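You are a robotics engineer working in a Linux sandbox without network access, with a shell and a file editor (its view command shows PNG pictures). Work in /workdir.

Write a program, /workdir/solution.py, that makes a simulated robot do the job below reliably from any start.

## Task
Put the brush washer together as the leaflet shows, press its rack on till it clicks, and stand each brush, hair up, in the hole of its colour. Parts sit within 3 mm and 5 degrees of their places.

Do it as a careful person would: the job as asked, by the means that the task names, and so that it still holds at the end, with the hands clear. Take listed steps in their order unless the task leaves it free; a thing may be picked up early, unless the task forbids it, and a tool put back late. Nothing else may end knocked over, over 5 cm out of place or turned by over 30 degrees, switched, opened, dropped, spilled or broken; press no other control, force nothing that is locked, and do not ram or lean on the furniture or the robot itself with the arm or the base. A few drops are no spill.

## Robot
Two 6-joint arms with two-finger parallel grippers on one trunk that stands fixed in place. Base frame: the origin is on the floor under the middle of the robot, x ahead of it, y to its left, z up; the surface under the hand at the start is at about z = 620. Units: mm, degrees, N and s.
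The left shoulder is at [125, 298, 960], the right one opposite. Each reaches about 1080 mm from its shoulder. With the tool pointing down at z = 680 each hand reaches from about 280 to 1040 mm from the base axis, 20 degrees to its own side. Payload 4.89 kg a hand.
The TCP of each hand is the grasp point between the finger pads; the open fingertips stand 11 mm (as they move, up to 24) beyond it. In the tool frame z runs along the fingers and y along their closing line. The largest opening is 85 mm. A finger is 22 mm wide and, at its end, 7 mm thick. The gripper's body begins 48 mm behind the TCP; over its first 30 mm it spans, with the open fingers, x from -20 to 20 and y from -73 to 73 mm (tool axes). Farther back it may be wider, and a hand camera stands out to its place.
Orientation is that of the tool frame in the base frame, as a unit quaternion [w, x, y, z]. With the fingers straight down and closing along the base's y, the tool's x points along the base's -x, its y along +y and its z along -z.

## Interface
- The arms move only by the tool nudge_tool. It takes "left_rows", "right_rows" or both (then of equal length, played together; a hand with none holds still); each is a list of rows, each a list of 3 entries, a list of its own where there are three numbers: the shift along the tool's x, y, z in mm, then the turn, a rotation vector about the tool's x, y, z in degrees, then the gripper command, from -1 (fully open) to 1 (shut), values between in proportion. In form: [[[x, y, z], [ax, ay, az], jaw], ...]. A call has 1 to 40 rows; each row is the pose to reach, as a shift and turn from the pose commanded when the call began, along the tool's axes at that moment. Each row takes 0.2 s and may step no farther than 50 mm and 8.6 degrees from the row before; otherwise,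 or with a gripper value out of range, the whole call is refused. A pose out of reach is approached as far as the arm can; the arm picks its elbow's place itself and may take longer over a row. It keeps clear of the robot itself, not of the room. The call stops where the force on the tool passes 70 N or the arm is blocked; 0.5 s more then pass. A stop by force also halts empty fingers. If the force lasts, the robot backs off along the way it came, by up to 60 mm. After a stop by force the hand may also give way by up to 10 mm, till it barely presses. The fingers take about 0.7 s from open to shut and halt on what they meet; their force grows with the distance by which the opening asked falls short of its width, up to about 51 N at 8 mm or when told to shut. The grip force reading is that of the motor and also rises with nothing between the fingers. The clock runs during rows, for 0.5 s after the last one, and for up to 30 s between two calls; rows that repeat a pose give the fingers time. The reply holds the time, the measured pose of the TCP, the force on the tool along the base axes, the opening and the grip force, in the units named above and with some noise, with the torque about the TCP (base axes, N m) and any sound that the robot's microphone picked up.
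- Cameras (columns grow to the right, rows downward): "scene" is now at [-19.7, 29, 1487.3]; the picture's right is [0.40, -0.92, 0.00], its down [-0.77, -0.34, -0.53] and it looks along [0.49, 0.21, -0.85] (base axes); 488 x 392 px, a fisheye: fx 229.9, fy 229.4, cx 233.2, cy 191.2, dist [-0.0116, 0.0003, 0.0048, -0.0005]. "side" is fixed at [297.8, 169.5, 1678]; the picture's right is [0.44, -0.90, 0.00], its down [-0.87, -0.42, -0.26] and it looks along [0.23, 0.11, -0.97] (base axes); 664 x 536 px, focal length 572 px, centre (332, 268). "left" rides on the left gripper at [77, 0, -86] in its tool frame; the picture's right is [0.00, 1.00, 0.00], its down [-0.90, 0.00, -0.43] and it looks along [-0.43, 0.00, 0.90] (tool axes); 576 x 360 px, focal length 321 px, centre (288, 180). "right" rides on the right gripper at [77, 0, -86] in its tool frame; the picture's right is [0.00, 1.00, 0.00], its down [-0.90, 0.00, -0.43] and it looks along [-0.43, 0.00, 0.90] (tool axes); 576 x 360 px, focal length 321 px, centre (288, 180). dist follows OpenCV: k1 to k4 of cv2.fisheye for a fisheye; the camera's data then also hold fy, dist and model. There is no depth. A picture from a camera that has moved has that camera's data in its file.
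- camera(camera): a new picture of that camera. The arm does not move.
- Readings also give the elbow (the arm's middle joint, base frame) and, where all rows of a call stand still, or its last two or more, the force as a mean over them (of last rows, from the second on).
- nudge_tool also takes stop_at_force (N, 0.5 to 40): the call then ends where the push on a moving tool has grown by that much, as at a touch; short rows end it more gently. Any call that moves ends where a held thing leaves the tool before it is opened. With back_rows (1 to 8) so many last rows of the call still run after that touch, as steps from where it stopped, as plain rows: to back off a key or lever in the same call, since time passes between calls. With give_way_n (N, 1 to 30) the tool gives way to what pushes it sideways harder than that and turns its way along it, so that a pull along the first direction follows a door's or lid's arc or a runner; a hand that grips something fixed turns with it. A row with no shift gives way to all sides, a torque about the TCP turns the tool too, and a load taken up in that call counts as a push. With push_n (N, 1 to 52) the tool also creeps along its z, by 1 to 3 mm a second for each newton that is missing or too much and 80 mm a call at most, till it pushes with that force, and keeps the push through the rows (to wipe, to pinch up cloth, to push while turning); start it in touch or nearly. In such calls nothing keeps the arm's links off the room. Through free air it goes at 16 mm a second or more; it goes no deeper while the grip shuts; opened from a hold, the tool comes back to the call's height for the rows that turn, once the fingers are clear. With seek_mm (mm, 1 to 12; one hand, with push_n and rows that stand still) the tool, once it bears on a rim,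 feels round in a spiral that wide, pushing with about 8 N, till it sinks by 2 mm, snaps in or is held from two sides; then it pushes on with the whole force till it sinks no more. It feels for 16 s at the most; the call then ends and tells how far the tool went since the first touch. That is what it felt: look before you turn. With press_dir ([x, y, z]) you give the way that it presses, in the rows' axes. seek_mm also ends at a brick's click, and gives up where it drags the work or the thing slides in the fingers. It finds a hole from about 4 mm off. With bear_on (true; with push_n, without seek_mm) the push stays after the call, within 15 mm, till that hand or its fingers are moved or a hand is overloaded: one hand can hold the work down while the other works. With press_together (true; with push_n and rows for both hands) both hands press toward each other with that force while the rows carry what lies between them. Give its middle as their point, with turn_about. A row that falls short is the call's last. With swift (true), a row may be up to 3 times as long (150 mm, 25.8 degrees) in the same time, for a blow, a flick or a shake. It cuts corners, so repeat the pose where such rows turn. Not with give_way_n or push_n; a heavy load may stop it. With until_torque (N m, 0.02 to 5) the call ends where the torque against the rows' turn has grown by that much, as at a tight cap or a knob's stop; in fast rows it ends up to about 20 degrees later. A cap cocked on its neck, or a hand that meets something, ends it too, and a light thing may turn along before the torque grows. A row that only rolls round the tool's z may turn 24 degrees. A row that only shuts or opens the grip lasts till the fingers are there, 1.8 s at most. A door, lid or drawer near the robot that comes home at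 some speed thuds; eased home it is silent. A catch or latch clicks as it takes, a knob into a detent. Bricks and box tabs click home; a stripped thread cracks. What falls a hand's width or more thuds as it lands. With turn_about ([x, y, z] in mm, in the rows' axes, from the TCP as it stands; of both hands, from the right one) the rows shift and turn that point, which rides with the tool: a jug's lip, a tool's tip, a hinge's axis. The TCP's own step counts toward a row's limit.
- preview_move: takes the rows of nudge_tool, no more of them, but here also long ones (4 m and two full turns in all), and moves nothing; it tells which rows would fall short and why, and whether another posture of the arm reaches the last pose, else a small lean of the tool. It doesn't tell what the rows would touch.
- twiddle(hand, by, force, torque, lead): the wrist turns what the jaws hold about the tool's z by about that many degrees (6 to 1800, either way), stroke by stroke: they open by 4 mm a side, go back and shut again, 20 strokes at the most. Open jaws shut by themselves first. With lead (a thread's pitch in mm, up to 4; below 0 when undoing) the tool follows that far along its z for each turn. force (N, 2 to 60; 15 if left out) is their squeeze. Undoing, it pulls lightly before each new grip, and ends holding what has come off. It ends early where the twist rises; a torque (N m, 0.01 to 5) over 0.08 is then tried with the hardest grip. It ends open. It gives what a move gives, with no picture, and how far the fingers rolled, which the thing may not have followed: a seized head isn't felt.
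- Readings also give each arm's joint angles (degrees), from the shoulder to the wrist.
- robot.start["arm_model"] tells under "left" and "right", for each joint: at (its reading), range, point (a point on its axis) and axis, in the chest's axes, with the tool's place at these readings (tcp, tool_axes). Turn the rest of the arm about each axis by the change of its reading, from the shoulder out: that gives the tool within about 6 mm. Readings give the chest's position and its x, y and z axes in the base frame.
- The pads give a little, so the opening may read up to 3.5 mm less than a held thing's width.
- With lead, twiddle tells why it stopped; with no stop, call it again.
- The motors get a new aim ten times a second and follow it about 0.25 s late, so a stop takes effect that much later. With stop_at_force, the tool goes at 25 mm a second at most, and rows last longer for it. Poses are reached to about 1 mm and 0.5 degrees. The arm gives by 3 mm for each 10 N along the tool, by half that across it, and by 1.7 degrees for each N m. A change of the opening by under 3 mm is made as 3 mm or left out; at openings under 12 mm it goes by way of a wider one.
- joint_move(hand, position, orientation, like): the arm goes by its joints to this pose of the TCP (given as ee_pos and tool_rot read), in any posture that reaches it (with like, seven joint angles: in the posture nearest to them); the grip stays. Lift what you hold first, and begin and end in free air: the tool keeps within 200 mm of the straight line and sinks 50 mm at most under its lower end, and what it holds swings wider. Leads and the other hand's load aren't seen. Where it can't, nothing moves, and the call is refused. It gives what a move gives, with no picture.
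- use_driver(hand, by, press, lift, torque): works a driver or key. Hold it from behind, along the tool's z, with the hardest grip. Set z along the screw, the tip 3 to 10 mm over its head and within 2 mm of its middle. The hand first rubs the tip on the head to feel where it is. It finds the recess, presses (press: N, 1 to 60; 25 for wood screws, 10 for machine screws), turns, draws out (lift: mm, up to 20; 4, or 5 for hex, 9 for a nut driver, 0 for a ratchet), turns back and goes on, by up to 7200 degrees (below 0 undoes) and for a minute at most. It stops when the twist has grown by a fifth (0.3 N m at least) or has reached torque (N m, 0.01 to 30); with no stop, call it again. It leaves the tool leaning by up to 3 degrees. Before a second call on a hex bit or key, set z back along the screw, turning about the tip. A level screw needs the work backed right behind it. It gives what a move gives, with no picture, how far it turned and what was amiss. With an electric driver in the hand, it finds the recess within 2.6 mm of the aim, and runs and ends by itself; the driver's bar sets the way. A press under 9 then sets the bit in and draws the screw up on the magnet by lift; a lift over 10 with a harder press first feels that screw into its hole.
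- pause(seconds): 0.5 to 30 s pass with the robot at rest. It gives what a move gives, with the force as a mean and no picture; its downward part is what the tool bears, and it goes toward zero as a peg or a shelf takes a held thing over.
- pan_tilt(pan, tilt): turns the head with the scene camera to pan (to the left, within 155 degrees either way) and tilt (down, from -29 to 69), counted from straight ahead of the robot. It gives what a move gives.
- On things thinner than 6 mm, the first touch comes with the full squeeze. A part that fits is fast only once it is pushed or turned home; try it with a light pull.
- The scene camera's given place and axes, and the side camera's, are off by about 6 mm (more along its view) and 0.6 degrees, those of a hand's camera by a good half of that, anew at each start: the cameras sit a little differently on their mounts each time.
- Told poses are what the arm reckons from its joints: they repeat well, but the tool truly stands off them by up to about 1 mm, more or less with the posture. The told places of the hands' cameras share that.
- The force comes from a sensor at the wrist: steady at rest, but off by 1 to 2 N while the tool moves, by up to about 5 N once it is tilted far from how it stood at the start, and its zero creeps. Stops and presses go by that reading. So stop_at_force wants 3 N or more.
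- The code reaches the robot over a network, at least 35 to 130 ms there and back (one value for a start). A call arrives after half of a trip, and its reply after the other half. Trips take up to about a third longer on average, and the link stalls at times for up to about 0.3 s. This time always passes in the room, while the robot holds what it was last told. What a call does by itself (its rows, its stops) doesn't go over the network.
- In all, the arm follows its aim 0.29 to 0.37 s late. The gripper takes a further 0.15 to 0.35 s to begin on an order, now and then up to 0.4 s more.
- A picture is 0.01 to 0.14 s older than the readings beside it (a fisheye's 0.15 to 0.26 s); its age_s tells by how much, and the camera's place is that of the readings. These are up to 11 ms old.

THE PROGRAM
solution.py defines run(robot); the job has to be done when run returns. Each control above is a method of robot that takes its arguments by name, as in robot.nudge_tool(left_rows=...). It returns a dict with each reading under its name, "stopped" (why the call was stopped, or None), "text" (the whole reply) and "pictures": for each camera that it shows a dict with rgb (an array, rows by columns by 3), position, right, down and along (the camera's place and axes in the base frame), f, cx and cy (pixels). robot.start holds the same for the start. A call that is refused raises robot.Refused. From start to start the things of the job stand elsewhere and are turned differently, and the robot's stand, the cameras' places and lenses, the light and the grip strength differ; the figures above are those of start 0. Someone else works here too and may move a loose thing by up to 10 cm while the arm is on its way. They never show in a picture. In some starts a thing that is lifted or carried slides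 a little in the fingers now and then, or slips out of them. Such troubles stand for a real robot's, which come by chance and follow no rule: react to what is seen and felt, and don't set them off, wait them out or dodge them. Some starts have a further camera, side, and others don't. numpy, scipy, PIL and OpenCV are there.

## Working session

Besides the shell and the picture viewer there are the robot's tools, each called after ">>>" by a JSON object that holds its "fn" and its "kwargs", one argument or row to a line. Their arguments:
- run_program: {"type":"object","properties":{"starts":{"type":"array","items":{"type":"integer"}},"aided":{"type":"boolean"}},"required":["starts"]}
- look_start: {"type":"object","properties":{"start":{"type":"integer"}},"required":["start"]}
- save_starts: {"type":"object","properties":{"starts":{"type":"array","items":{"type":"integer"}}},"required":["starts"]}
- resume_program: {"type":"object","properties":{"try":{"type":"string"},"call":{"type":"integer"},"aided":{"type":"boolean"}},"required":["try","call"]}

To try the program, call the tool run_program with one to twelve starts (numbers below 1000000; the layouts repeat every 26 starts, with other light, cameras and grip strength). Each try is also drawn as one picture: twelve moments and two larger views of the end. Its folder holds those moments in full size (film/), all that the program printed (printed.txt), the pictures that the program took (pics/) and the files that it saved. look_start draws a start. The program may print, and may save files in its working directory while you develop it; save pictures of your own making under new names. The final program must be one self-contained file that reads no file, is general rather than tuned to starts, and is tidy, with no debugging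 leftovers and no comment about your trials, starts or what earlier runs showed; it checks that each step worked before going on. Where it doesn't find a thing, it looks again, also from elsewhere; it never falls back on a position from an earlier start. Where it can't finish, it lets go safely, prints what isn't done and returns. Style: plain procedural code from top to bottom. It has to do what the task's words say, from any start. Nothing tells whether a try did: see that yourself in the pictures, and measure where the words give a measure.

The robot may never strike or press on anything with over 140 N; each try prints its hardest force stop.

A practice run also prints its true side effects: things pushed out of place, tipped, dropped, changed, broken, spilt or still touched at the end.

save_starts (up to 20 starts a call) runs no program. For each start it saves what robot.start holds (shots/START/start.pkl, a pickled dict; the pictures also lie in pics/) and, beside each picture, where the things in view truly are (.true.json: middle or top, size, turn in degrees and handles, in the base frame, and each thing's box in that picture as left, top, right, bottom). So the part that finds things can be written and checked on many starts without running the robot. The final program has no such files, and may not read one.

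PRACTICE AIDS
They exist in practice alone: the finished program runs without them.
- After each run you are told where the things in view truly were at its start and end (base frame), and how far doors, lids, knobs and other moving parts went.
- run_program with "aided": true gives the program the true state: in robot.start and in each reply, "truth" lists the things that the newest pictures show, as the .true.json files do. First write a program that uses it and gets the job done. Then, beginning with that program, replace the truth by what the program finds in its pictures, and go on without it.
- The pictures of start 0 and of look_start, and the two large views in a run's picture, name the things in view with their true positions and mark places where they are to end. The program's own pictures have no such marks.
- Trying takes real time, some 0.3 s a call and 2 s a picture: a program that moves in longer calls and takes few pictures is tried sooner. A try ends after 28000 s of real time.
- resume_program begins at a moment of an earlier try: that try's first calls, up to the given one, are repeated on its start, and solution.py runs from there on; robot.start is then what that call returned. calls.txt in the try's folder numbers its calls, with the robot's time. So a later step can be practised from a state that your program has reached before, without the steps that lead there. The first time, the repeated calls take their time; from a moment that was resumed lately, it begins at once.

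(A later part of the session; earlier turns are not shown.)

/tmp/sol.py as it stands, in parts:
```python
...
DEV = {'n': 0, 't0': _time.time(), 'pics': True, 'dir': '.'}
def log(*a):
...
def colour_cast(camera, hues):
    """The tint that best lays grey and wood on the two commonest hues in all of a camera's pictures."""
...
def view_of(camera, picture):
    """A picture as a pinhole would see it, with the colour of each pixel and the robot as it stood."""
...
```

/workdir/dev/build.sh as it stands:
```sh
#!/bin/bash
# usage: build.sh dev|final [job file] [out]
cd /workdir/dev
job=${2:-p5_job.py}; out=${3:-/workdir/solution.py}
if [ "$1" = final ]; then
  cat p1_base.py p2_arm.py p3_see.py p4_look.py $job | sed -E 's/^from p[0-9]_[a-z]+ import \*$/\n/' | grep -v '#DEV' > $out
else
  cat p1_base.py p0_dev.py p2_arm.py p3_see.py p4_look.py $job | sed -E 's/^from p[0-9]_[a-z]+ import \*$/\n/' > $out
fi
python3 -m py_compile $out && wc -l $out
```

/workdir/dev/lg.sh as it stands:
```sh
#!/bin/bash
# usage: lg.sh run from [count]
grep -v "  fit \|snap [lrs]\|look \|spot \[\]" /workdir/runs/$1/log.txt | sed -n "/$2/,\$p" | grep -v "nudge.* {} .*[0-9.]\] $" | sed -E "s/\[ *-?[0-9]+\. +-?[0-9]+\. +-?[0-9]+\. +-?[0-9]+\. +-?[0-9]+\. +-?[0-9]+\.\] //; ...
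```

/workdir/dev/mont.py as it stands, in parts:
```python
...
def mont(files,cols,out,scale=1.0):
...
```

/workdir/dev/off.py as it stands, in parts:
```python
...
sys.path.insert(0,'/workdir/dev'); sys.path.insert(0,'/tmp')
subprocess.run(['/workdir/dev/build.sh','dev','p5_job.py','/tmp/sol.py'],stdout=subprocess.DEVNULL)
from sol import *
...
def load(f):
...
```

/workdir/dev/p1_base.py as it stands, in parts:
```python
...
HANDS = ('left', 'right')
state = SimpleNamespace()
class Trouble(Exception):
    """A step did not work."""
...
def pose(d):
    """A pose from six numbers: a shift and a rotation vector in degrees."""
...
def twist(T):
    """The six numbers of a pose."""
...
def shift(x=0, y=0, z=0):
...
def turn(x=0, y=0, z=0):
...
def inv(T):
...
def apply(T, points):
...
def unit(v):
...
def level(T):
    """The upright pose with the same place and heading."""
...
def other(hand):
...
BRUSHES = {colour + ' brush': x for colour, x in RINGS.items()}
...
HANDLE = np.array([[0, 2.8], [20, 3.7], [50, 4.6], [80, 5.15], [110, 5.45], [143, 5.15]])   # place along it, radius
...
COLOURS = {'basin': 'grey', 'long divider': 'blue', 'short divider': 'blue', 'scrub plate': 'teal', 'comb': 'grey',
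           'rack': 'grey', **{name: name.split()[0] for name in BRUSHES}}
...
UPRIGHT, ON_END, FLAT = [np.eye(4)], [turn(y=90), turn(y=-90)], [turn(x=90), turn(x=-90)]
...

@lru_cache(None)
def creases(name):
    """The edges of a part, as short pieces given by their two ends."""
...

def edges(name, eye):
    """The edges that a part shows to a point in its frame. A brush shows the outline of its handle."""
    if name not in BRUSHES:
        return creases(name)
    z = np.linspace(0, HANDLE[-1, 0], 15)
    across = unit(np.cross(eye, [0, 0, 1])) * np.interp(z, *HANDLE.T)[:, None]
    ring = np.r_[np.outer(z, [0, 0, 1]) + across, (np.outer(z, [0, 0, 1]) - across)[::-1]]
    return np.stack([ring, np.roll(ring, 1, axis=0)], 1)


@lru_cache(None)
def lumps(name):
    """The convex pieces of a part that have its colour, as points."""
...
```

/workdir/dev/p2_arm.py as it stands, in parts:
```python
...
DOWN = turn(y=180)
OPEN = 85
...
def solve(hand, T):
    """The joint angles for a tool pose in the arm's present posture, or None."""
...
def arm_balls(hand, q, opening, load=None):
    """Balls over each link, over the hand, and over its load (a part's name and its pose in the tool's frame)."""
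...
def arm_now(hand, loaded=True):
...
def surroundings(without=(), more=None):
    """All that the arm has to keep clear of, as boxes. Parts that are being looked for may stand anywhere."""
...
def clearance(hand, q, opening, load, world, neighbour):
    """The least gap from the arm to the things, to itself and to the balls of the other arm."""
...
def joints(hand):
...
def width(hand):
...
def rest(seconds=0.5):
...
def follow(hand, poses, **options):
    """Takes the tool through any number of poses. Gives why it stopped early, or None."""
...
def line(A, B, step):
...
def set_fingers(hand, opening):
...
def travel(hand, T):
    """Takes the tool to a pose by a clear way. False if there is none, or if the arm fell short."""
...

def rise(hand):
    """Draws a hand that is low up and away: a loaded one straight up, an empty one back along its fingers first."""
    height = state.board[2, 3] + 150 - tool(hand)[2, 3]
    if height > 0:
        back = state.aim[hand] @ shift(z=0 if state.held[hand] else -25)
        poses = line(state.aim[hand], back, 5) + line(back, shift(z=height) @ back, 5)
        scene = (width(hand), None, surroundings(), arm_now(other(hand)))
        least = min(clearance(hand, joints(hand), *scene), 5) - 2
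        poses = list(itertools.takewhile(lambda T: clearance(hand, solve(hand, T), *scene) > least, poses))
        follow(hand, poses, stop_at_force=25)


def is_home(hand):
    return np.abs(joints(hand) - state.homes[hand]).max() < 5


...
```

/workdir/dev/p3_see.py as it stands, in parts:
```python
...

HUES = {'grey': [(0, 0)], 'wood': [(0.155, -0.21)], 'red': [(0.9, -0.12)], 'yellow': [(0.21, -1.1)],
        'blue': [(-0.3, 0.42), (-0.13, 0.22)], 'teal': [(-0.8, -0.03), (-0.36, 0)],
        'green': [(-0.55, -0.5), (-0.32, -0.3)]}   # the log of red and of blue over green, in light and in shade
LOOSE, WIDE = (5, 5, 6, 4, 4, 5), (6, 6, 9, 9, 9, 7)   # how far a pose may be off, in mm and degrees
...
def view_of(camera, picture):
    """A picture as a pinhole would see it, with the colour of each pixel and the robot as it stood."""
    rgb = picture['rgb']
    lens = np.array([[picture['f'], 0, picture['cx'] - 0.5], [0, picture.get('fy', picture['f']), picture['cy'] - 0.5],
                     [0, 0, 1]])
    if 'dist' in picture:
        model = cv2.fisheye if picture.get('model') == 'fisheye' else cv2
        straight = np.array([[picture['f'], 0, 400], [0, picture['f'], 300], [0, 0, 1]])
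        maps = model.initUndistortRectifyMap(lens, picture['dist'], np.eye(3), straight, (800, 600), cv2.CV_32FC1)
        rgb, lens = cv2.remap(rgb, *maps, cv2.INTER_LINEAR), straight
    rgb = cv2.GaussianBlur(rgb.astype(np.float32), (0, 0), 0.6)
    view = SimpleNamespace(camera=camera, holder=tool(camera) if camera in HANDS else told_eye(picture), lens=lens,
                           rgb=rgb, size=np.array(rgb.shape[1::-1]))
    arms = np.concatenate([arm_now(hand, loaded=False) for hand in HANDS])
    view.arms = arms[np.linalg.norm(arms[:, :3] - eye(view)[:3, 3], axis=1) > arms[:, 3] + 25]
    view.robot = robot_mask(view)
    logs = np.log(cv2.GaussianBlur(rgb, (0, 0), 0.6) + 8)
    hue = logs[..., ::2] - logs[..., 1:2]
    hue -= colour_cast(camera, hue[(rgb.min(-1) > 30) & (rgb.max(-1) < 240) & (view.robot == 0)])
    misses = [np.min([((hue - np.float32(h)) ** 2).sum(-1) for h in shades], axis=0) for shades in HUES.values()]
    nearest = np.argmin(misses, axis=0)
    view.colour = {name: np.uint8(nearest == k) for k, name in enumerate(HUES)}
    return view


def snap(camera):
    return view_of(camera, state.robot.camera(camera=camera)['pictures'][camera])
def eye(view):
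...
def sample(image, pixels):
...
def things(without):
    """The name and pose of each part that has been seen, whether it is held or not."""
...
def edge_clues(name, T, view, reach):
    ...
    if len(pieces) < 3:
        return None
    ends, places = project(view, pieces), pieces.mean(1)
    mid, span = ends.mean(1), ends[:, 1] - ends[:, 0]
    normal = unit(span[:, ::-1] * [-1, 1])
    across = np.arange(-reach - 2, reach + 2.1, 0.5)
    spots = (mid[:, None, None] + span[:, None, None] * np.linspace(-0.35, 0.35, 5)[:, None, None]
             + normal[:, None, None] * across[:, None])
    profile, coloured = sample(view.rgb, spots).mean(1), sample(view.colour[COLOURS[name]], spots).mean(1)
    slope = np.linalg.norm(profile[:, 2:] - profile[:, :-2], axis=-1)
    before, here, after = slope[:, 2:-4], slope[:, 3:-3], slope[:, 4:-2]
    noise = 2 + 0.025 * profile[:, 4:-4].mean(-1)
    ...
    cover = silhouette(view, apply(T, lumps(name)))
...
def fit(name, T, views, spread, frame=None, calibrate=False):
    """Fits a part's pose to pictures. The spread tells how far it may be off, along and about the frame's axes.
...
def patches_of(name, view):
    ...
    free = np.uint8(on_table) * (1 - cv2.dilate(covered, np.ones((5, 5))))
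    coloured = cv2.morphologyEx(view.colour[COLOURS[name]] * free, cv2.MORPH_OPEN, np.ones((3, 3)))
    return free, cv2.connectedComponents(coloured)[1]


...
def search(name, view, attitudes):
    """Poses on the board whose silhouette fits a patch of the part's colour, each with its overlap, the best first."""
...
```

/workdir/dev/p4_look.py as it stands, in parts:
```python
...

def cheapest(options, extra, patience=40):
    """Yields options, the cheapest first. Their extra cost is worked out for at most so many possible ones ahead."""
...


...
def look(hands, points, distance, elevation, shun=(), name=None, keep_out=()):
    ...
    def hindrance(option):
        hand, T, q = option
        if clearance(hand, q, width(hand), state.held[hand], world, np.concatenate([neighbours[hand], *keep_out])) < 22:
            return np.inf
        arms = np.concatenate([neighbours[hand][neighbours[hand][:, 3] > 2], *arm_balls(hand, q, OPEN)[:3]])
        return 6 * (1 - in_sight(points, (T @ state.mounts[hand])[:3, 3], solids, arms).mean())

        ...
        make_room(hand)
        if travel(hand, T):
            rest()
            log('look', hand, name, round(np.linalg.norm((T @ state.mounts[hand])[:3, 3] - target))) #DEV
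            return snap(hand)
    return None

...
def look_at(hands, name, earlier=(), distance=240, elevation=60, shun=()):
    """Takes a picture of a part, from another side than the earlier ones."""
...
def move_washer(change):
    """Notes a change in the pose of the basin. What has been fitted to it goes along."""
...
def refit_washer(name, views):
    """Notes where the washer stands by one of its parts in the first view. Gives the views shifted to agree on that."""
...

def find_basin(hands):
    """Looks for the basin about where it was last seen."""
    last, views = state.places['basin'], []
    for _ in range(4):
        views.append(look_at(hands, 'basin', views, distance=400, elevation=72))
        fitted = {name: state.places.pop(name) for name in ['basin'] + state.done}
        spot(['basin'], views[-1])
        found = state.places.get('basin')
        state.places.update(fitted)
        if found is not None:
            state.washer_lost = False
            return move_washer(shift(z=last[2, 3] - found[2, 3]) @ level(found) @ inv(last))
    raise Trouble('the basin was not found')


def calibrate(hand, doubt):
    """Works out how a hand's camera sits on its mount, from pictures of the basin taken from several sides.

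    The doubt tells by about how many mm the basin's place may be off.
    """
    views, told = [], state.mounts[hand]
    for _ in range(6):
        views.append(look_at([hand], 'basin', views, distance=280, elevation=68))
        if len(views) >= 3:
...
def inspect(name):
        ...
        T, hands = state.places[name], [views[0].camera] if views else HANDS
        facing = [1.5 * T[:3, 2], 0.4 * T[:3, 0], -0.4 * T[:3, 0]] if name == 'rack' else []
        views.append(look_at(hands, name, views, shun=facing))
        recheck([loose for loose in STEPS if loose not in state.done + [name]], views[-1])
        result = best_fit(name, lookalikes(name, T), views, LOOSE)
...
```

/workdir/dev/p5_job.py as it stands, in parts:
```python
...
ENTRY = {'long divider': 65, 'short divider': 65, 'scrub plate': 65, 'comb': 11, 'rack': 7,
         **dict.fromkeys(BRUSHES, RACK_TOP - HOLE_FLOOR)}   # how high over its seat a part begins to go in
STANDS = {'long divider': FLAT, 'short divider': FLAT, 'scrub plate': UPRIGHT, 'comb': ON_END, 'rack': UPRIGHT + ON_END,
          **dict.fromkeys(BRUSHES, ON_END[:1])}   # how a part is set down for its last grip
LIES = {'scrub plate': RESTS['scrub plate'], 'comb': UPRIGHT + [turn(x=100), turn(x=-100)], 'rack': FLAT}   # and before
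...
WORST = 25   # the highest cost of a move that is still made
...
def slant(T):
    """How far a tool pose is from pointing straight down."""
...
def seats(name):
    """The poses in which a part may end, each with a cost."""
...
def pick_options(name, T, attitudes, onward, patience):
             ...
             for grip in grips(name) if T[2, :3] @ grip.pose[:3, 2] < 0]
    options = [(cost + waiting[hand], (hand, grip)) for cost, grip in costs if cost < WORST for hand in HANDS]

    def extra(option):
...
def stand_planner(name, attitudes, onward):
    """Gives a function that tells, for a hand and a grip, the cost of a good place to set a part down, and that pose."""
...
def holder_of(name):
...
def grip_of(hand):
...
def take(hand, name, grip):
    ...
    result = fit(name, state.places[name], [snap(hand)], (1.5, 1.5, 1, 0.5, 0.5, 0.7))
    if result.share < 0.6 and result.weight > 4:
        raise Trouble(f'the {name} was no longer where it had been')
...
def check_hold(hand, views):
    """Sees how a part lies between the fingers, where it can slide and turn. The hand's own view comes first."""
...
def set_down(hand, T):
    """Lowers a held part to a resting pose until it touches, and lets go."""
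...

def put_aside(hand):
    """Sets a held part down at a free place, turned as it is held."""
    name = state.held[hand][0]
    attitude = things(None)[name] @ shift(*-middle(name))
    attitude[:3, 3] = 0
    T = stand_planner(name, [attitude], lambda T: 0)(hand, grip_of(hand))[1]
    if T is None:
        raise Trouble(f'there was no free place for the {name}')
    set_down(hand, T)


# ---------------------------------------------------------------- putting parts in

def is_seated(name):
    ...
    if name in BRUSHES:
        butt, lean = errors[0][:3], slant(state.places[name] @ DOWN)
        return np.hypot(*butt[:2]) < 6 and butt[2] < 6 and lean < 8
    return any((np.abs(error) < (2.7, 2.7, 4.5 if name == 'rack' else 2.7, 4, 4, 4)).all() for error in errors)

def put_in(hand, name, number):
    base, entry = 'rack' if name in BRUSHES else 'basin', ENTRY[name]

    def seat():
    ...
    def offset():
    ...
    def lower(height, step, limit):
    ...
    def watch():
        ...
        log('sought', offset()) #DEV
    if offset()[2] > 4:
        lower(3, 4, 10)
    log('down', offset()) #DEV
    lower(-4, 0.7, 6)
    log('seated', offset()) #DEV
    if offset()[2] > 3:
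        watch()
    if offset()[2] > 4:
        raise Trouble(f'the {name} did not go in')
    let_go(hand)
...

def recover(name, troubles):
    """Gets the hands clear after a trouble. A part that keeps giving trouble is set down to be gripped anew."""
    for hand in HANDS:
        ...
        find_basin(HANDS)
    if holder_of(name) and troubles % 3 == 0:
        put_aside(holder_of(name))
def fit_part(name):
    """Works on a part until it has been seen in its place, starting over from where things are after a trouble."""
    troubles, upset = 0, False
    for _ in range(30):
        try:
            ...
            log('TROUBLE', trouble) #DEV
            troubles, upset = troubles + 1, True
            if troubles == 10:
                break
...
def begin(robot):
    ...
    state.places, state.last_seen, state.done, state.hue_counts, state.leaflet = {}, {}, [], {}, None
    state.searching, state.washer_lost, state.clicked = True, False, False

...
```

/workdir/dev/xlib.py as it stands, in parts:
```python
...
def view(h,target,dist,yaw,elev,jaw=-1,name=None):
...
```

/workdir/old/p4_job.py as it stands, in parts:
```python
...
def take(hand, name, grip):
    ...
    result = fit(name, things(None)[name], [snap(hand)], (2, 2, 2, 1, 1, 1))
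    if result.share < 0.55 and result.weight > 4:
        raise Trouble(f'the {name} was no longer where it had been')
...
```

View /tmp/a.png

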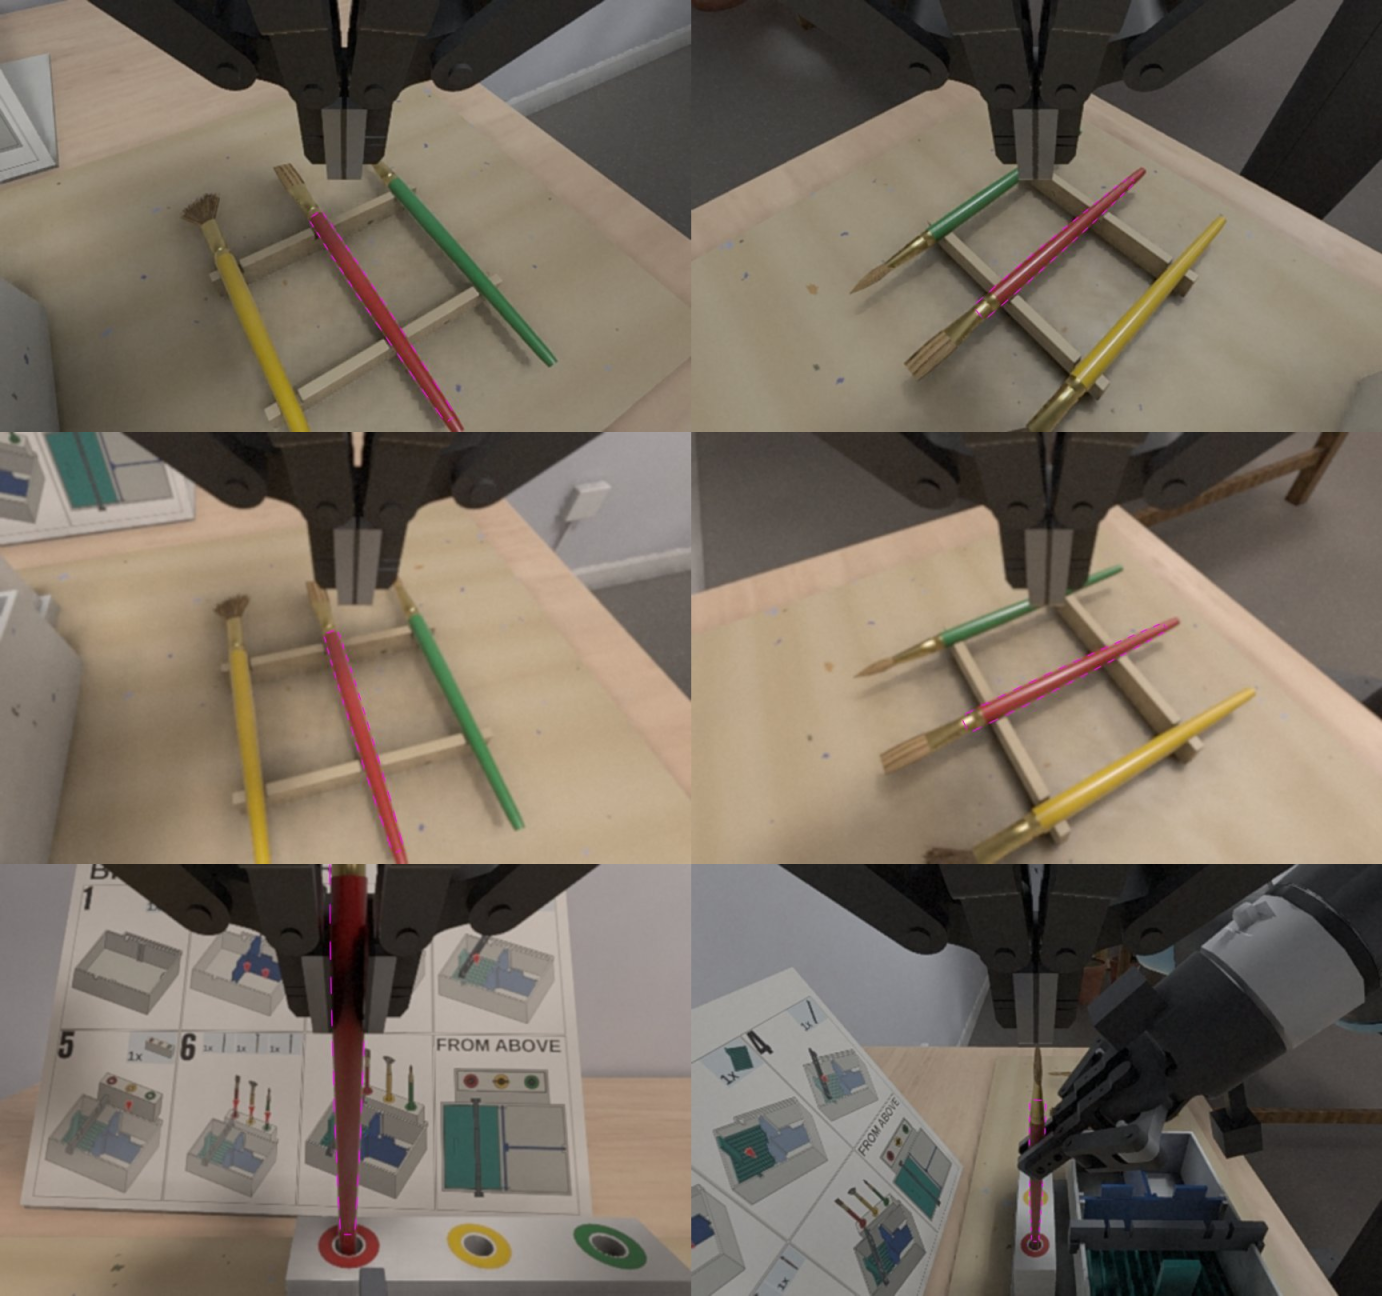

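```bash
cd /workdir; cat >> dev/off.py <<'EOF'
def recall(run,c):
    cam,pic,keep=pickle.load(open(f'/workdir/runs/{run}/c{c:03d}.pkl','rb'))
    vars(state).update(keep); return view_of(cam,pic)
PAL={'grey':(200,200,200),'wood':(120,160,200),'red':(0,0,255),'yellow':(0,255,255),'blue':(255,0,0),'teal':(128,128,0),'green':(0,255,0)}
def masks(v):
    im=sum(v.colour[k][...,None]*np.uint8(c) for k,c in PAL.items()); im[v.robot>0]//=2
    return np.concatenate([cv2.rotate(np.uint8(255*(np.clip(v.rgb[:,:,::-1],0,255)/255)**.7),1),cv2.rotate(im,1)],1)
EOF
ls runs/017_start1/c38[0-6].pkl runs/017_start0/c32[0-6].pkl runs/017_start7/c38[0-9].pkl
cat > /tmp/a.py <<'EOF'
import sys; sys.path.insert(0,'/workdir/dev')
from off import *
mont([masks(recall(r,c)) for r,c in (('017_start1',385),('017_start0',325),('017_start7',388),('017_start1',386))],1,'/tmp/a.png',0.9)
EOF
python3 /tmp/a.py
```

```text
runs/017_start0/c320.pkl
runs/017_start0/c321.pkl
runs/017_start0/c325.pkl
runs/017_start0/c326.pkl
runs/017_start1/c380.pkl
runs/017_start1/c381.pkl
runs/017_start1/c385.pkl
runs/017_start1/c386.pkl
runs/017_start7/c381.pkl
runs/017_start7/c383.pkl
runs/017_start7/c384.pkl
runs/017_start7/c388.pkl
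runs/017_start7/c389.pkl
```

View /tmp/a.png

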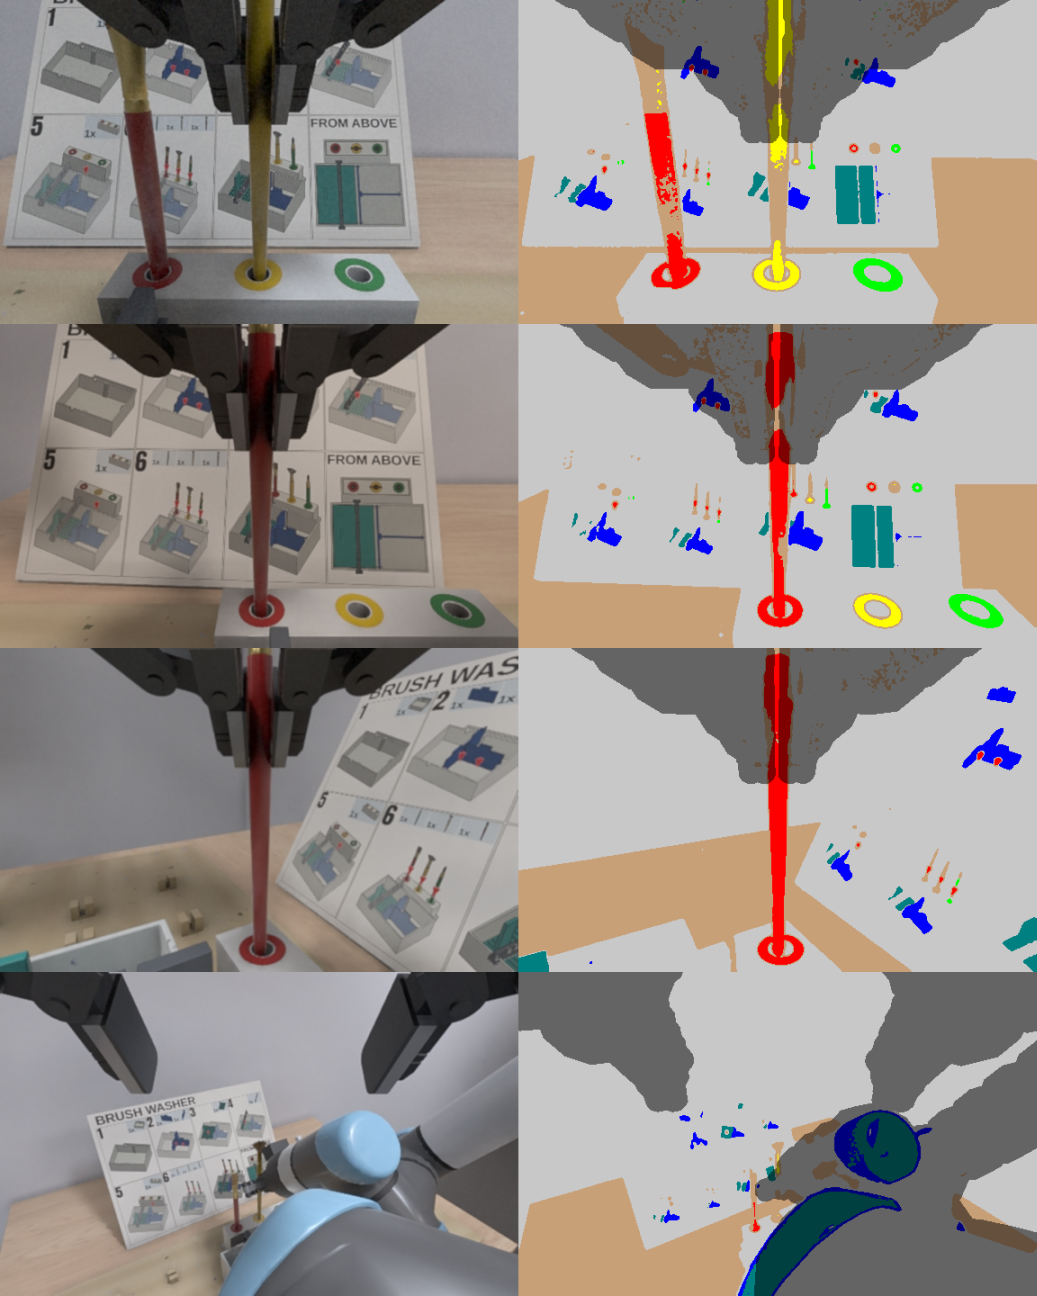

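```bash
cd /workdir; cat > /tmp/a.py <<'EOF'
import sys; sys.path.insert(0,'/workdir/dev')
from off import *
def hue_of(v):
    logs=np.log(cv2.GaussianBlur(v.rgb,(0,0),.6)+8); hue=logs[...,::2]-logs[...,1:2]
    return hue-colour_cast(v.camera,hue[(v.rgb.min(-1)>30)&(v.rgb.max(-1)<240)&(v.robot==0)])
for r,c,pts in (('017_start1',385,[(287,y) for y in (160,190,220,250,280)]+[(168,160),(170,200),(172,230),(176,260)]+[(148,100),(142,70),(50,330),(520,300),(30,300)]),
                ('017_start0',325,[(289,y) for y in (160,190,220,250,280)]+[(50,330),(520,250),(100,330)])):
    v=recall(r,c); h=cv2.GaussianBlur(hue_of(v),(0,0),1.5)[::-1,::-1]
    print(r,c,' '.join('(%.2f,%.2f)'%tuple(h[y,x]) for x,y in pts))
# wood hue distribution
for r,c in (('017_start1',364),('017_start0',302),('017_start7',365),('017_start1',324)):
    v=recall(r,c); h=hue_of(v); w=h[(v.colour['wood']>0)&(v.robot==0)]
    print(r,c,'wood a',np.percentile(w[:,0],[1,50,95,99,99.8]),'b',np.percentile(w[:,1],[.2,1,5,50,99]))
    for k in ('red','yellow','green'):
        w=h[(v.colour[k]>0)&(v.robot==0)]
        if len(w)>50: print('   ',k,np.percentile(w[:,0],[10,50,90]),np.percentile(w[:,1],[10,50,90]))
EOF
python3 /tmp/a.py
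```

```text
017_start1 385 (0.23,-0.82) (0.19,-0.58) (0.16,-0.48) (0.18,-0.47) (0.22,-0.81) (0.53,-0.10) (0.53,-0.06) (0.48,-0.03) (0.49,-0.05) (0.21,-0.58) (0.18,-0.52) (0.13,-0.23) (0.18,-0.18) (0.13,-0.19)
017_start0 325 (0.87,-0.14) (0.71,-0.11) (0.60,-0.07) (0.50,-0.04) (0.70,-0.04) (0.14,-0.26) (0.17,-0.19) (0.13,-0.23)
017_start1 364 wood a [0.08 0.14 0.21 0.3  0.33] b [-0.58 -0.51 -0.29 -0.22 -0.09]
    yellow [0.2  0.23 0.25] [-1.48 -1.17 -0.73]
017_start0 302 wood a [0.09 0.12 0.2  0.26 0.44] b [-0.62 -0.52 -0.3  -0.19 -0.1 ]
    red [0.62 0.89 1.12] [-0.23 -0.08  0.01]
    yellow [0.19 0.21 0.24] [-1.42 -1.01 -0.69]
    green [-0.59 -0.41 -0.18] [-0.61 -0.46 -0.2 ]
017_start7 365 wood a [0.1  0.13 0.2  0.29 0.43] b [-0.62 -0.53 -0.32 -0.19 -0.11]
    red [0.58 0.8  1.07] [-0.22 -0.09  0.01]
    yellow [0.19 0.22 0.24] [-1.3  -1.03 -0.71]
    green [-0.57 -0.33 -0.14] [-0.59 -0.41 -0.21]
017_start1 324 wood a [0.08 0.14 0.22 0.31 0.4 ] b [-0.58 -0.51 -0.34 -0.22 -0.09]
    red [0.6  0.98 1.2 ] [-0.21 -0.08  0.01]
    yellow [0.2  0.23 0.26] [-1.43 -1.02 -0.69]
    green [-0.72 -0.53 -0.21] [-0.61 -0.51 -0.29]
```

```bash
cd /workdir; dev/lg.sh 017_start16 "===== rack" 50 200 | grep -v "^[0-9. ]*c[0-9]* nudge.*[0-9] $" | head -32; grep -B1 "no longer" runs/017_start16/log.txt | grep " fit " | cut -c1-150 | head -4
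```

```text
 583.0 c216 ===== rack
 583.0 c216 seated? rack [378.47 4.09 9.22 83.74 54.34 51.81]
 594.0 c220 inspect rack 1 0.81 [ 87.87 -377.63 17.65 88.64 -18.11 -18.24]
 614.8 c223 inspect rack 2 0.88 [ 88.02 -377.66 17.64 88.61 -18.29 -18.2 ]
 614.8 c223 seated? rack [377.42 4.86 9.55 78.66 52.01 51.84]
 614.8 c223 pick rack right 16.77 [ -4.43 6.1 31. -34.65 106.65 -106.65] 80
 661.1 c231 arrived [ 0.07 -0.49 0.12 0.05 0.02 -0.02]
 666.0 c233 nudge right 11 F30 off 9.50 0.10 [0.9 2.2 2.1] 46.00 stopped in row 10: the held thing left the tool; the commanded pose is now the measured one
 666.0 c233 TROUBLE the rack slipped out of the fingers
 675.6 c237 spot [('rac', 0.94), ('rac', 0.94), ('rac', 0.79), ('rac', 0.79)]
 680.0 c240 inspect rack 1 0.84 [ 60.52 -442.49 17.96 -88.83 17.39 -17.27]
 703.4 c244 inspect rack 2 0.92 [ 60.74 -442.44 17.76 22.51 115.17 115.17]
 727.9 c249 inspect rack 3 0.94 [ 60.77 -442.5 17.72 22.48 115.15 115.2 ]
 727.9 c249 seated? rack [442.3 -22.28 9.58 57.23 -85.15 -85.07]
 727.9 c249 pick rack left 16.94 [-4.43 6.1 31. 86.76 28.19 28.19] 80
 789.4 c259 arrived [ 0.03 0.22 -0.35 0.02 0.04 -0.13]
 794.1 c262 hold rack [ 0.17 0.2 -0.3 -0.15 0.01 0.17]
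 794.1 c262 goal rack 1 10.87 [ 101.85 -415.5 75. -110.4 29.58 110.4 ]
 817.9 c266 hold rack [ 0.34 -0.04 -0.28 0.06 -0.57 -0.06]
 824.0 c269 nudge left 25 F4 off 12.70 0.10 [-0.6 -3.7 4. ] 61.90 stopped in row 11
 824.0 c269 stood [-0.74 0.29 -0.17 -0.02 -0.01 -0.06]
 828.8 c272 seated? rack [415.69 18.91 67.54 90.45 52.43 -90.84]
 835.3 c275 inspect rack 1 1.00 [ 101.84 -416.24 75.15 -23.46 -87.7 -23.7 ]
 845.7 c278 inspect rack 2 0.87 [ 48.08 -385.21 75.49 23.63 87.76 -23.47]
 856.2 c281 inspect rack 3 0.78 [ 48.31 -385.21 75.48 110.35 -29.75 110.42]
 856.2 c281 seated? rack [385.14 -34.67 67.49 -90.91 -52.37 -90.53]
 856.2 c281 pick rack left 10.21 [ 7.56 0. 67.09 -160.38 -0. 81.72] 52
 889.0 c286 TROUBLE the rack was no longer where it had been
 890.1 c287 seated? rack [385.14 -34.67 67.49 -90.91 -52.37 -90.53]
 902.5 c291 inspect rack 1 0.99 [ 47.97 -386.07 76.28 23.6 87.76 -23.16]
 920.9 c295 inspect rack 2 0.86 [ 48.16 -385.6 75.81 23.6 87.8 -23.35]
 927.6 c298 inspect rack 3 0.80 [ 48.25 -385.49 75.83 110.45 -29.69 110.46]
 889.0 c286   fit 170 rack 1 share 0.57 w 47 x [-0.02 -0.36  0.66  0.05 -0.25 -0.03] at [ 720.54  249.1   704.02 -119.33  -15.79 -119.44]
 961.5 c302   fit 205 rack 1 share 0.56 w 48 x [-0.2  -0.31  0.19  0.15 -0.27 -0.04] at [ 720.69  248.96  703.79 -119.11  -15.83 -119.51]
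1050.5 c320   fit 240 rack 1 share 0.59 w 47 x [ 0.04 -0.51  0.22  0.08 -0.16 -0.1 ] at [ 720.66  249.24  703.78 -119.29  -15.67 -119.42]
1123.7 c336   fit 275 rack 1 share 0.60 w 47 x [-0.01 -0.36  0.49  0.19 -0.18 -0.08] at [ 720.87  249.22  704.03 -119.32  -15.79 -119.51]
```

```bash
cd /workdir; f(){ grep "  fit " runs/$1/log.txt | grep " $2 " | grep "$3" | head -1 | awk -v r=$1 '{printf "runs/%s/f%03d.jpg", r, $4}'; }; python3 dev/mont.py 1 0.7 /tmp/a.png $(f 017_start16 c281 rack) runs/017_start16/f170.jpg
```

```text
(no output)
```

View /tmp/a.png

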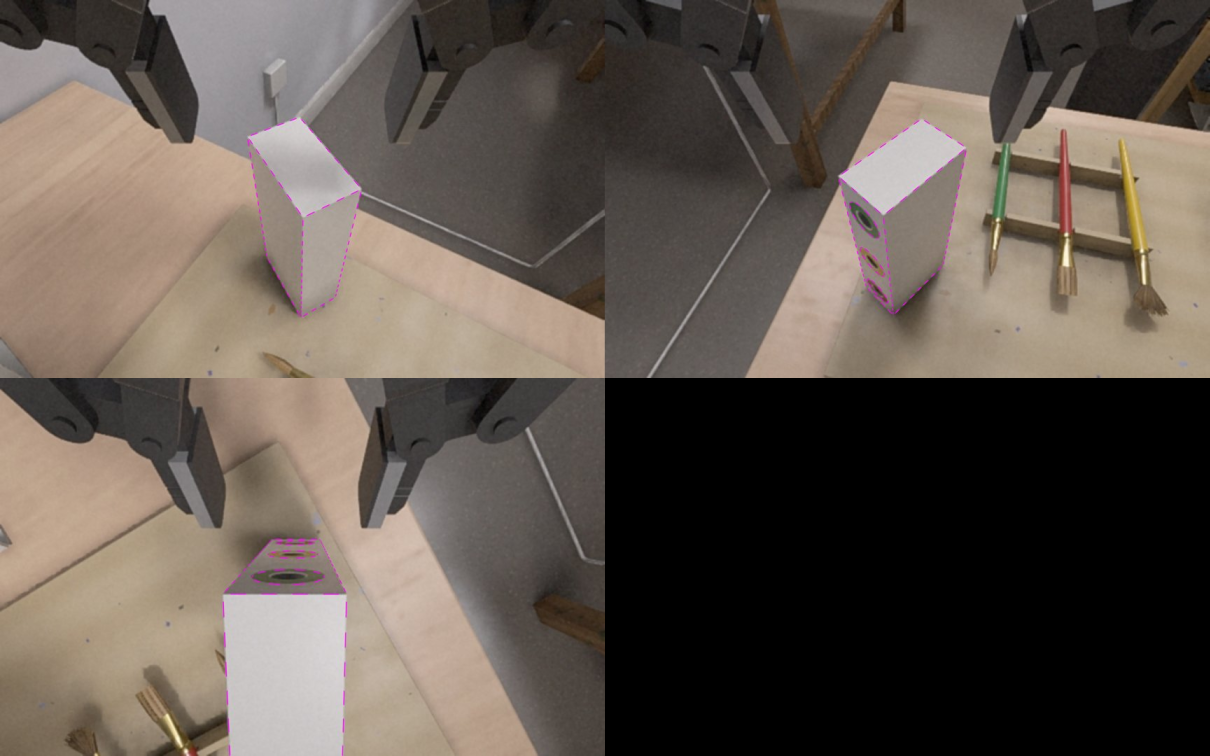

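```bash
cd /workdir
python3 - <<'EOF'
def edit(p,*pairs):
    s=open(p).read()
    for a,b in pairs:
        assert s.count(a)==1,(p,a,s.count(a))
        s=s.replace(a,b)
    open(p,'w').write(s)
open('/workdir/dev/ed.py','w').write('''def edit(p,*pairs):
    p='/workdir/dev/'+p; s=open(p).read()
    for a,b in pairs:
        if isinstance(a,tuple):
            i=s.index(a[0]); j=s.index(a[1],i+1) if a[1] else len(s); s=s[:i]+b+s[j:]; continue
        assert s.count(a)==1,(p,a,s.count(a))
        s=s.replace(a,b)
    open(p,'w').write(s)
''')
import sys; sys.path.insert(0,'/workdir/dev')
from ed import edit
edit('p1_base.py',
(('def edges(name, eye)','@lru_cache(None)\ndef lumps'),'''def edges(name, eye):
    """The edges that a part shows to a point in its frame. A brush shows its handle, whose ends count four times."""
    if name not in BRUSHES:
        return creases(name)
    z = np.linspace(0, HANDLE[-1, 0], 15)
    axis, radius, near = np.outer(z, [0, 0, 1]), np.interp(z, *HANDLE.T)[:, None], unit(eye * [1, 1, 0])
    sides = np.stack([axis + s * radius * np.cross(near, [0, 0, 1]) for s in (-1, 1)], 1)
    ends = [sides[0] + 0.8 * radius[0] * near * np.sign(eye[2]), sides[-1] + 0.9 * radius[-1] * near]
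    return np.concatenate([np.stack([sides[:-1], sides[1:]], 2).reshape(-1, 2, 3), ends * 4])


'''))
edit('p3_see.py',
("'red': [(0.9, -0.12)], 'yellow'","'red': [(0.9, -0.12), (0.6, -0.05)], 'yellow'"),
("""    view.colour = {name: np.uint8(nearest == k) for k, name in enumerate(HUES)}
""","""    view.colour = {name: np.uint8(nearest == k) for k, name in enumerate(HUES)}
    view.likeness = {name: view.colour[colour] for name, colour in COLOURS.items()}
    view.likeness['rack'] = 1 - view.colour['wood']
    view.likeness['yellow brush'] = np.clip(-0.6 - 2 * hue[..., 1], 0, 1) * (hue[..., 0] > 0)   # it pales in a sheen
"""),
("sample(view.colour[COLOURS[name]], spots).mean(1)","sample(view.likeness[name], spots).mean(1)"),
("""    coloured = cv2.morphologyEx(view.colour[COLOURS[name]] * free, cv2.MORPH_OPEN, np.ones((3, 3)))
""","""    coloured = 1 - view.colour['wood'] if name == 'basin' else view.colour[COLOURS[name]]
    coloured = cv2.morphologyEx(coloured * free, cv2.MORPH_OPEN, np.ones((3, 3)))
"""))
edit('p4_look.py',
("""        if travel(hand, T):
            rest()
""","""        if travel(hand, T):
            set_fingers(hand, state.opening[hand] if state.held[hand] else OPEN)
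            rest()
"""),
("""        if clearance(hand, q, width(hand), state.held[hand], world, np.concatenate([neighbours[hand], *keep_out])) < 22:
            return np.inf
""","""        load = state.held[hand]
        if clearance(hand, q, width(hand) if load else OPEN, load, world, np.concatenate([neighbours[hand], *keep_out])) < 22:
            return np.inf
"""),
(('def find_basin(','def calibrate('),'''def find_basin(hands):
    """Looks for the basin, with what has been fitted to it, about where it was last seen."""
    def fit_at(T):
        move_washer(T @ inv(state.places['basin']))
        return fit('basin', T, views[-1:], LOOSE)

    last, views = state.places['basin'], []
    for distance in (400, 400, 480, 480):
        views.append(look_at(hands, 'basin', views, distance, elevation=72))
        washer = {name: state.places.pop(name) for name in ['basin'] + state.done}
        guesses = [T for overlap, T in search('basin', views[-1], UPRIGHT) if overlap > 0.45]
        state.places.update(washer)
        result = max(map(fit_at, guesses + [last]), key=lambda result: result.merit)
        state.washer_lost = result.share < 0.6 or result.weight < 60
        log('basin', len(guesses), float(result.share), float(result.weight), twist(result.pose)) #DEV
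        found = last if state.washer_lost else shift(z=last[2, 3] - result.pose[2, 3]) @ level(result.pose)
        move_washer(found @ inv(state.places['basin']))
        if not state.washer_lost:
            return
    raise Trouble('the basin was not found')


'''),
("""        facing = [1.5 * T[:3, 2], 0.4 * T[:3, 0], -0.4 * T[:3, 0]] if name == 'rack' else []
        views.append(look_at(hands, name, views, shun=facing))
""","""        views.append(look_at(hands, name, views, shun=[T[:3, :3] @ side for side in POOR_VIEWS.get(name, [])]))
"""),
("""def cheapest(""","""POOR_VIEWS = {'rack': [(0, 0, 1.5), (0.4, 0, 0), (-0.4, 0, 0)],
              **dict.fromkeys(BRUSHES, [(0, 0, 1), (0, 0, -1)])}   # directions in which a look tells little


def cheapest("""))
edit('p2_arm.py',
(('def rise(hand)','def is_home'),'''def rise(hand):
    """Draws a hand that is low up and away: a loaded one straight up, an empty one back along its fingers first."""
    load = state.held[hand]
    lowest = arm_balls(hand, joints(hand), width(hand), load)[-1][:, 2].min()
    height = state.board[2, 3] + (70 if load else 130) - lowest
    if height > 0:
        back = state.aim[hand] @ shift(z=0 if load else -25)
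        poses = line(state.aim[hand], back, 5) + line(back, shift(z=height) @ back, 5)
        scene = (width(hand), None, surroundings(), arm_now(other(hand)))
        least = min(clearance(hand, joints(hand), *scene), 5) - 2
        poses = list(itertools.takewhile(lambda T: clearance(hand, solve(hand, T), *scene) > least, poses))
        follow(hand, poses, stop_at_force=25)


'''))
edit('p5_job.py',
("""    options = [(cost + waiting[hand], (hand, grip)) for cost, grip in costs if cost < WORST for hand in HANDS]
""","""    options = [(cost + waiting[hand] + state.random.uniform(0, 2 * state.troubles), (hand, grip))
               for cost, grip in costs if cost < WORST for hand in HANDS]
"""),
("    if result.share < 0.6 and result.weight > 4:","    if result.share < 0.55 and result.weight > 4:"),
(('def put_aside(','# ---------------------------------------------------------------- putting parts in'),'''def put_aside(hand):
    """Sets a held part down at a free place: in a way that it can rest in, or else turned as it is held."""
    name = state.held[hand][0]
    as_held = things(None)[name].copy()
    as_held[:3, 3] = 0
    for attitudes in (STANDS[name] + LIES.get(name, []), [as_held]):
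        T = stand_planner(name, attitudes, lambda T: 0)(hand, grip_of(hand))[1]
        if T is not None:
            return set_down(hand, T)
    raise Trouble(f'there was no free place for the {name}')


'''),
("""        butt, lean = errors[0][:3], slant(state.places[name] @ DOWN)
        return np.hypot(*butt[:2]) < 6 and butt[2] < 6 and lean < 8
""","""        butt, mouth = apply(inv(seats(name)[0][0]) @ state.places[name], [[0, 0, 0], [0, 0, ENTRY[name]]])
        return np.hypot(*mouth[:2]) < 5 and abs(butt[2]) < 15 and slant(state.places[name] @ DOWN) < 8
"""),
("""    if offset()[2] > 4:
        lower(3, 4, 10)
    log('down', offset()) #DEV
    lower(-4, 0.7, 6)
    log('seated', offset()) #DEV
    if offset()[2] > 3:
        watch()
    if offset()[2] > 4:
""","""    if offset()[2] > doubt:
        lower(doubt - 1, 4, 10)
    log('down', offset()) #DEV
    lower(-doubt, 0.7, 6)
    log('seated', offset()) #DEV
    if offset()[2] > doubt - 1:
        watch()
    if offset()[2] > doubt:
"""),
("    base, entry = 'rack' if name in BRUSHES else 'basin', ENTRY[name]\n","    base, doubt = ('rack', 12) if name in BRUSHES else ('basin', 4)   # what it goes into, and how its depth may err\n    entry = ENTRY[name]\n"),
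("def recover(name, troubles):","def recover(name):"),
("holder_of(name) and troubles % 3 == 0","holder_of(name) and state.troubles % 3 == 0"),
("    troubles, upset = 0, False\n","    state.troubles, upset = 0, False\n"),
("recover(name, troubles)\n            upset","recover(name)\n            upset"),
("""            troubles, upset = troubles + 1, True
            if troubles == 10:""","""            state.troubles, upset = state.troubles + 1, True
            if state.troubles == 10:"""),
("state.searching, state.washer_lost, state.clicked = True, False, False","state.searching, state.washer_lost, state.clicked, state.troubles = True, False, False, 0"))
EOF
cat > /tmp/a.py <<'EOF'
import sys; sys.path.insert(0,'/workdir/dev')
from off import *
DEV['pics']=False
for r,cs,n in (('017_start0',(299,302),'red brush'),('017_start7',(362,365),'red brush'),('017_start1',(321,324),'red brush'),('017_start1',(361,364),'yellow brush')):
    vs=[recall(r,c) for c in cs]
    for k in range(3):
        T=state.board@shift(-130,{'r':-271,'y':-209}[n[0]],20)@turn(y=90)@pose(state.random.normal(0,[4,3,4,1,1,0]))
        a=fit(n,T,vs[:1],LOOSE); b=fit(n,a.pose,vs,LOOSE)
        print(r,n,'%.2f %.2f'%(a.share,b.share),twist(inv(state.board)@a.pose)[:3],twist(inv(state.board)@b.pose)[:3])
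v=recall('017_start16',286); print('rack',fit('rack',state.places['rack'],[v],(1.5,1.5,1,.5,.5,.7)).share)
for r,cs in (('017_start1',(380,381)),('017_start1',(385,386)),('017_start0',(325,326)),('017_start0',(320,321)),('017_start7',(383,384)),('017_start1',(341,342))):
    vs=[recall(r,c) for c in cs]; h=cs and vs[0].camera; n,H=state.held[h]
    rs=fit('rack',state.places['rack'],vs,(3,3,1,.2,.2,1)).share
    vs=refit_washer('rack',vs); a=fit(n,vs[0].holder@H,vs,(1.5,.4,1.5,.3,1,.3),vs[0].holder); check_hold(h,vs); b=fit(n,vs[0].holder@state.held[h][1],vs,(1.5,.4,1.5,.3,1,.3),vs[0].holder)
    print(r,cs,'rack %.2f'%rs,'%.2f %.2f'%(a.share,b.share),twist(inv(H)@state.held[h][1]))
EOF
python3 /tmp/a.py
```

```text
017_start0 red brush 1.00 1.00 [-127.55 -271.52   16.15] [-133.64 -272.02   15.53]
017_start0 red brush 1.00 1.00 [-128.77 -271.96   14.41] [-132.82 -271.7    16.43]
017_start0 red brush 1.00 1.00 [-130.84 -271.58   15.44] [-133.69 -271.98   15.52]
017_start7 red brush 0.96 0.91 [-119.96 -272.67    6.51] [-129.73 -271.14   17.83]
017_start7 red brush 0.98 0.79 [-121.41 -272.85    5.17] [-126.66 -269.75   21.28]
017_start7 red brush 1.00 0.89 [-122.98 -273.25    3.25] [-126.43 -271.29   16.99]
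017_start1 red brush 1.00 0.95 [-125.35 -271.39   11.62] [-130.33 -269.78   17.45]
017_start1 red brush 1.00 0.95 [-126.23 -272.13    6.8 ] [-130.38 -269.75   17.35]
017_start1 red brush 1.00 0.95 [-125.15 -271.4    11.67] [-130.34 -269.78   17.43]
017_start1 yellow brush 0.96 0.94 [-127.48 -210.02   11.65] [-130.64 -208.03   18.47]
017_start1 yellow brush 1.00 0.98 [-128.04 -208.92   17.9 ] [-125.67 -208.67   20.97]
017_start1 yellow brush 1.00 0.96 [-128.14 -209.14   16.25] [-126.84 -208.17   19.45]
rack 0.5750912850272359
017_start1 (380, 381) rack 0.91 0.94 0.94 [ 0.91  0.16  1.72 -0.   -0.17 -0.01]
017_start1 (385, 386) rack 0.97 0.91 0.78 [-0.27 -0.01 -0.94 -0.01 -0.13 -0.01]
017_start0 (325, 326) rack 0.98 0.86 0.83 [ 0.39 -0.05  0.99 -0.08 -0.34  0.  ]
017_start0 (320, 321) rack 0.96 0.67 0.88 [-2.61 -0.13 -9.31 -0.01 -1.48 -0.01]
017_start7 (383, 384) rack 0.98 0.74 0.90 [-1.24  0.04 -7.87 -0.16 -0.89  0.03]
017_start1 (341, 342) rack 0.99 0.86 0.84 [-0.93  0.19 -1.89  0.04  0.82  0.  ]
```

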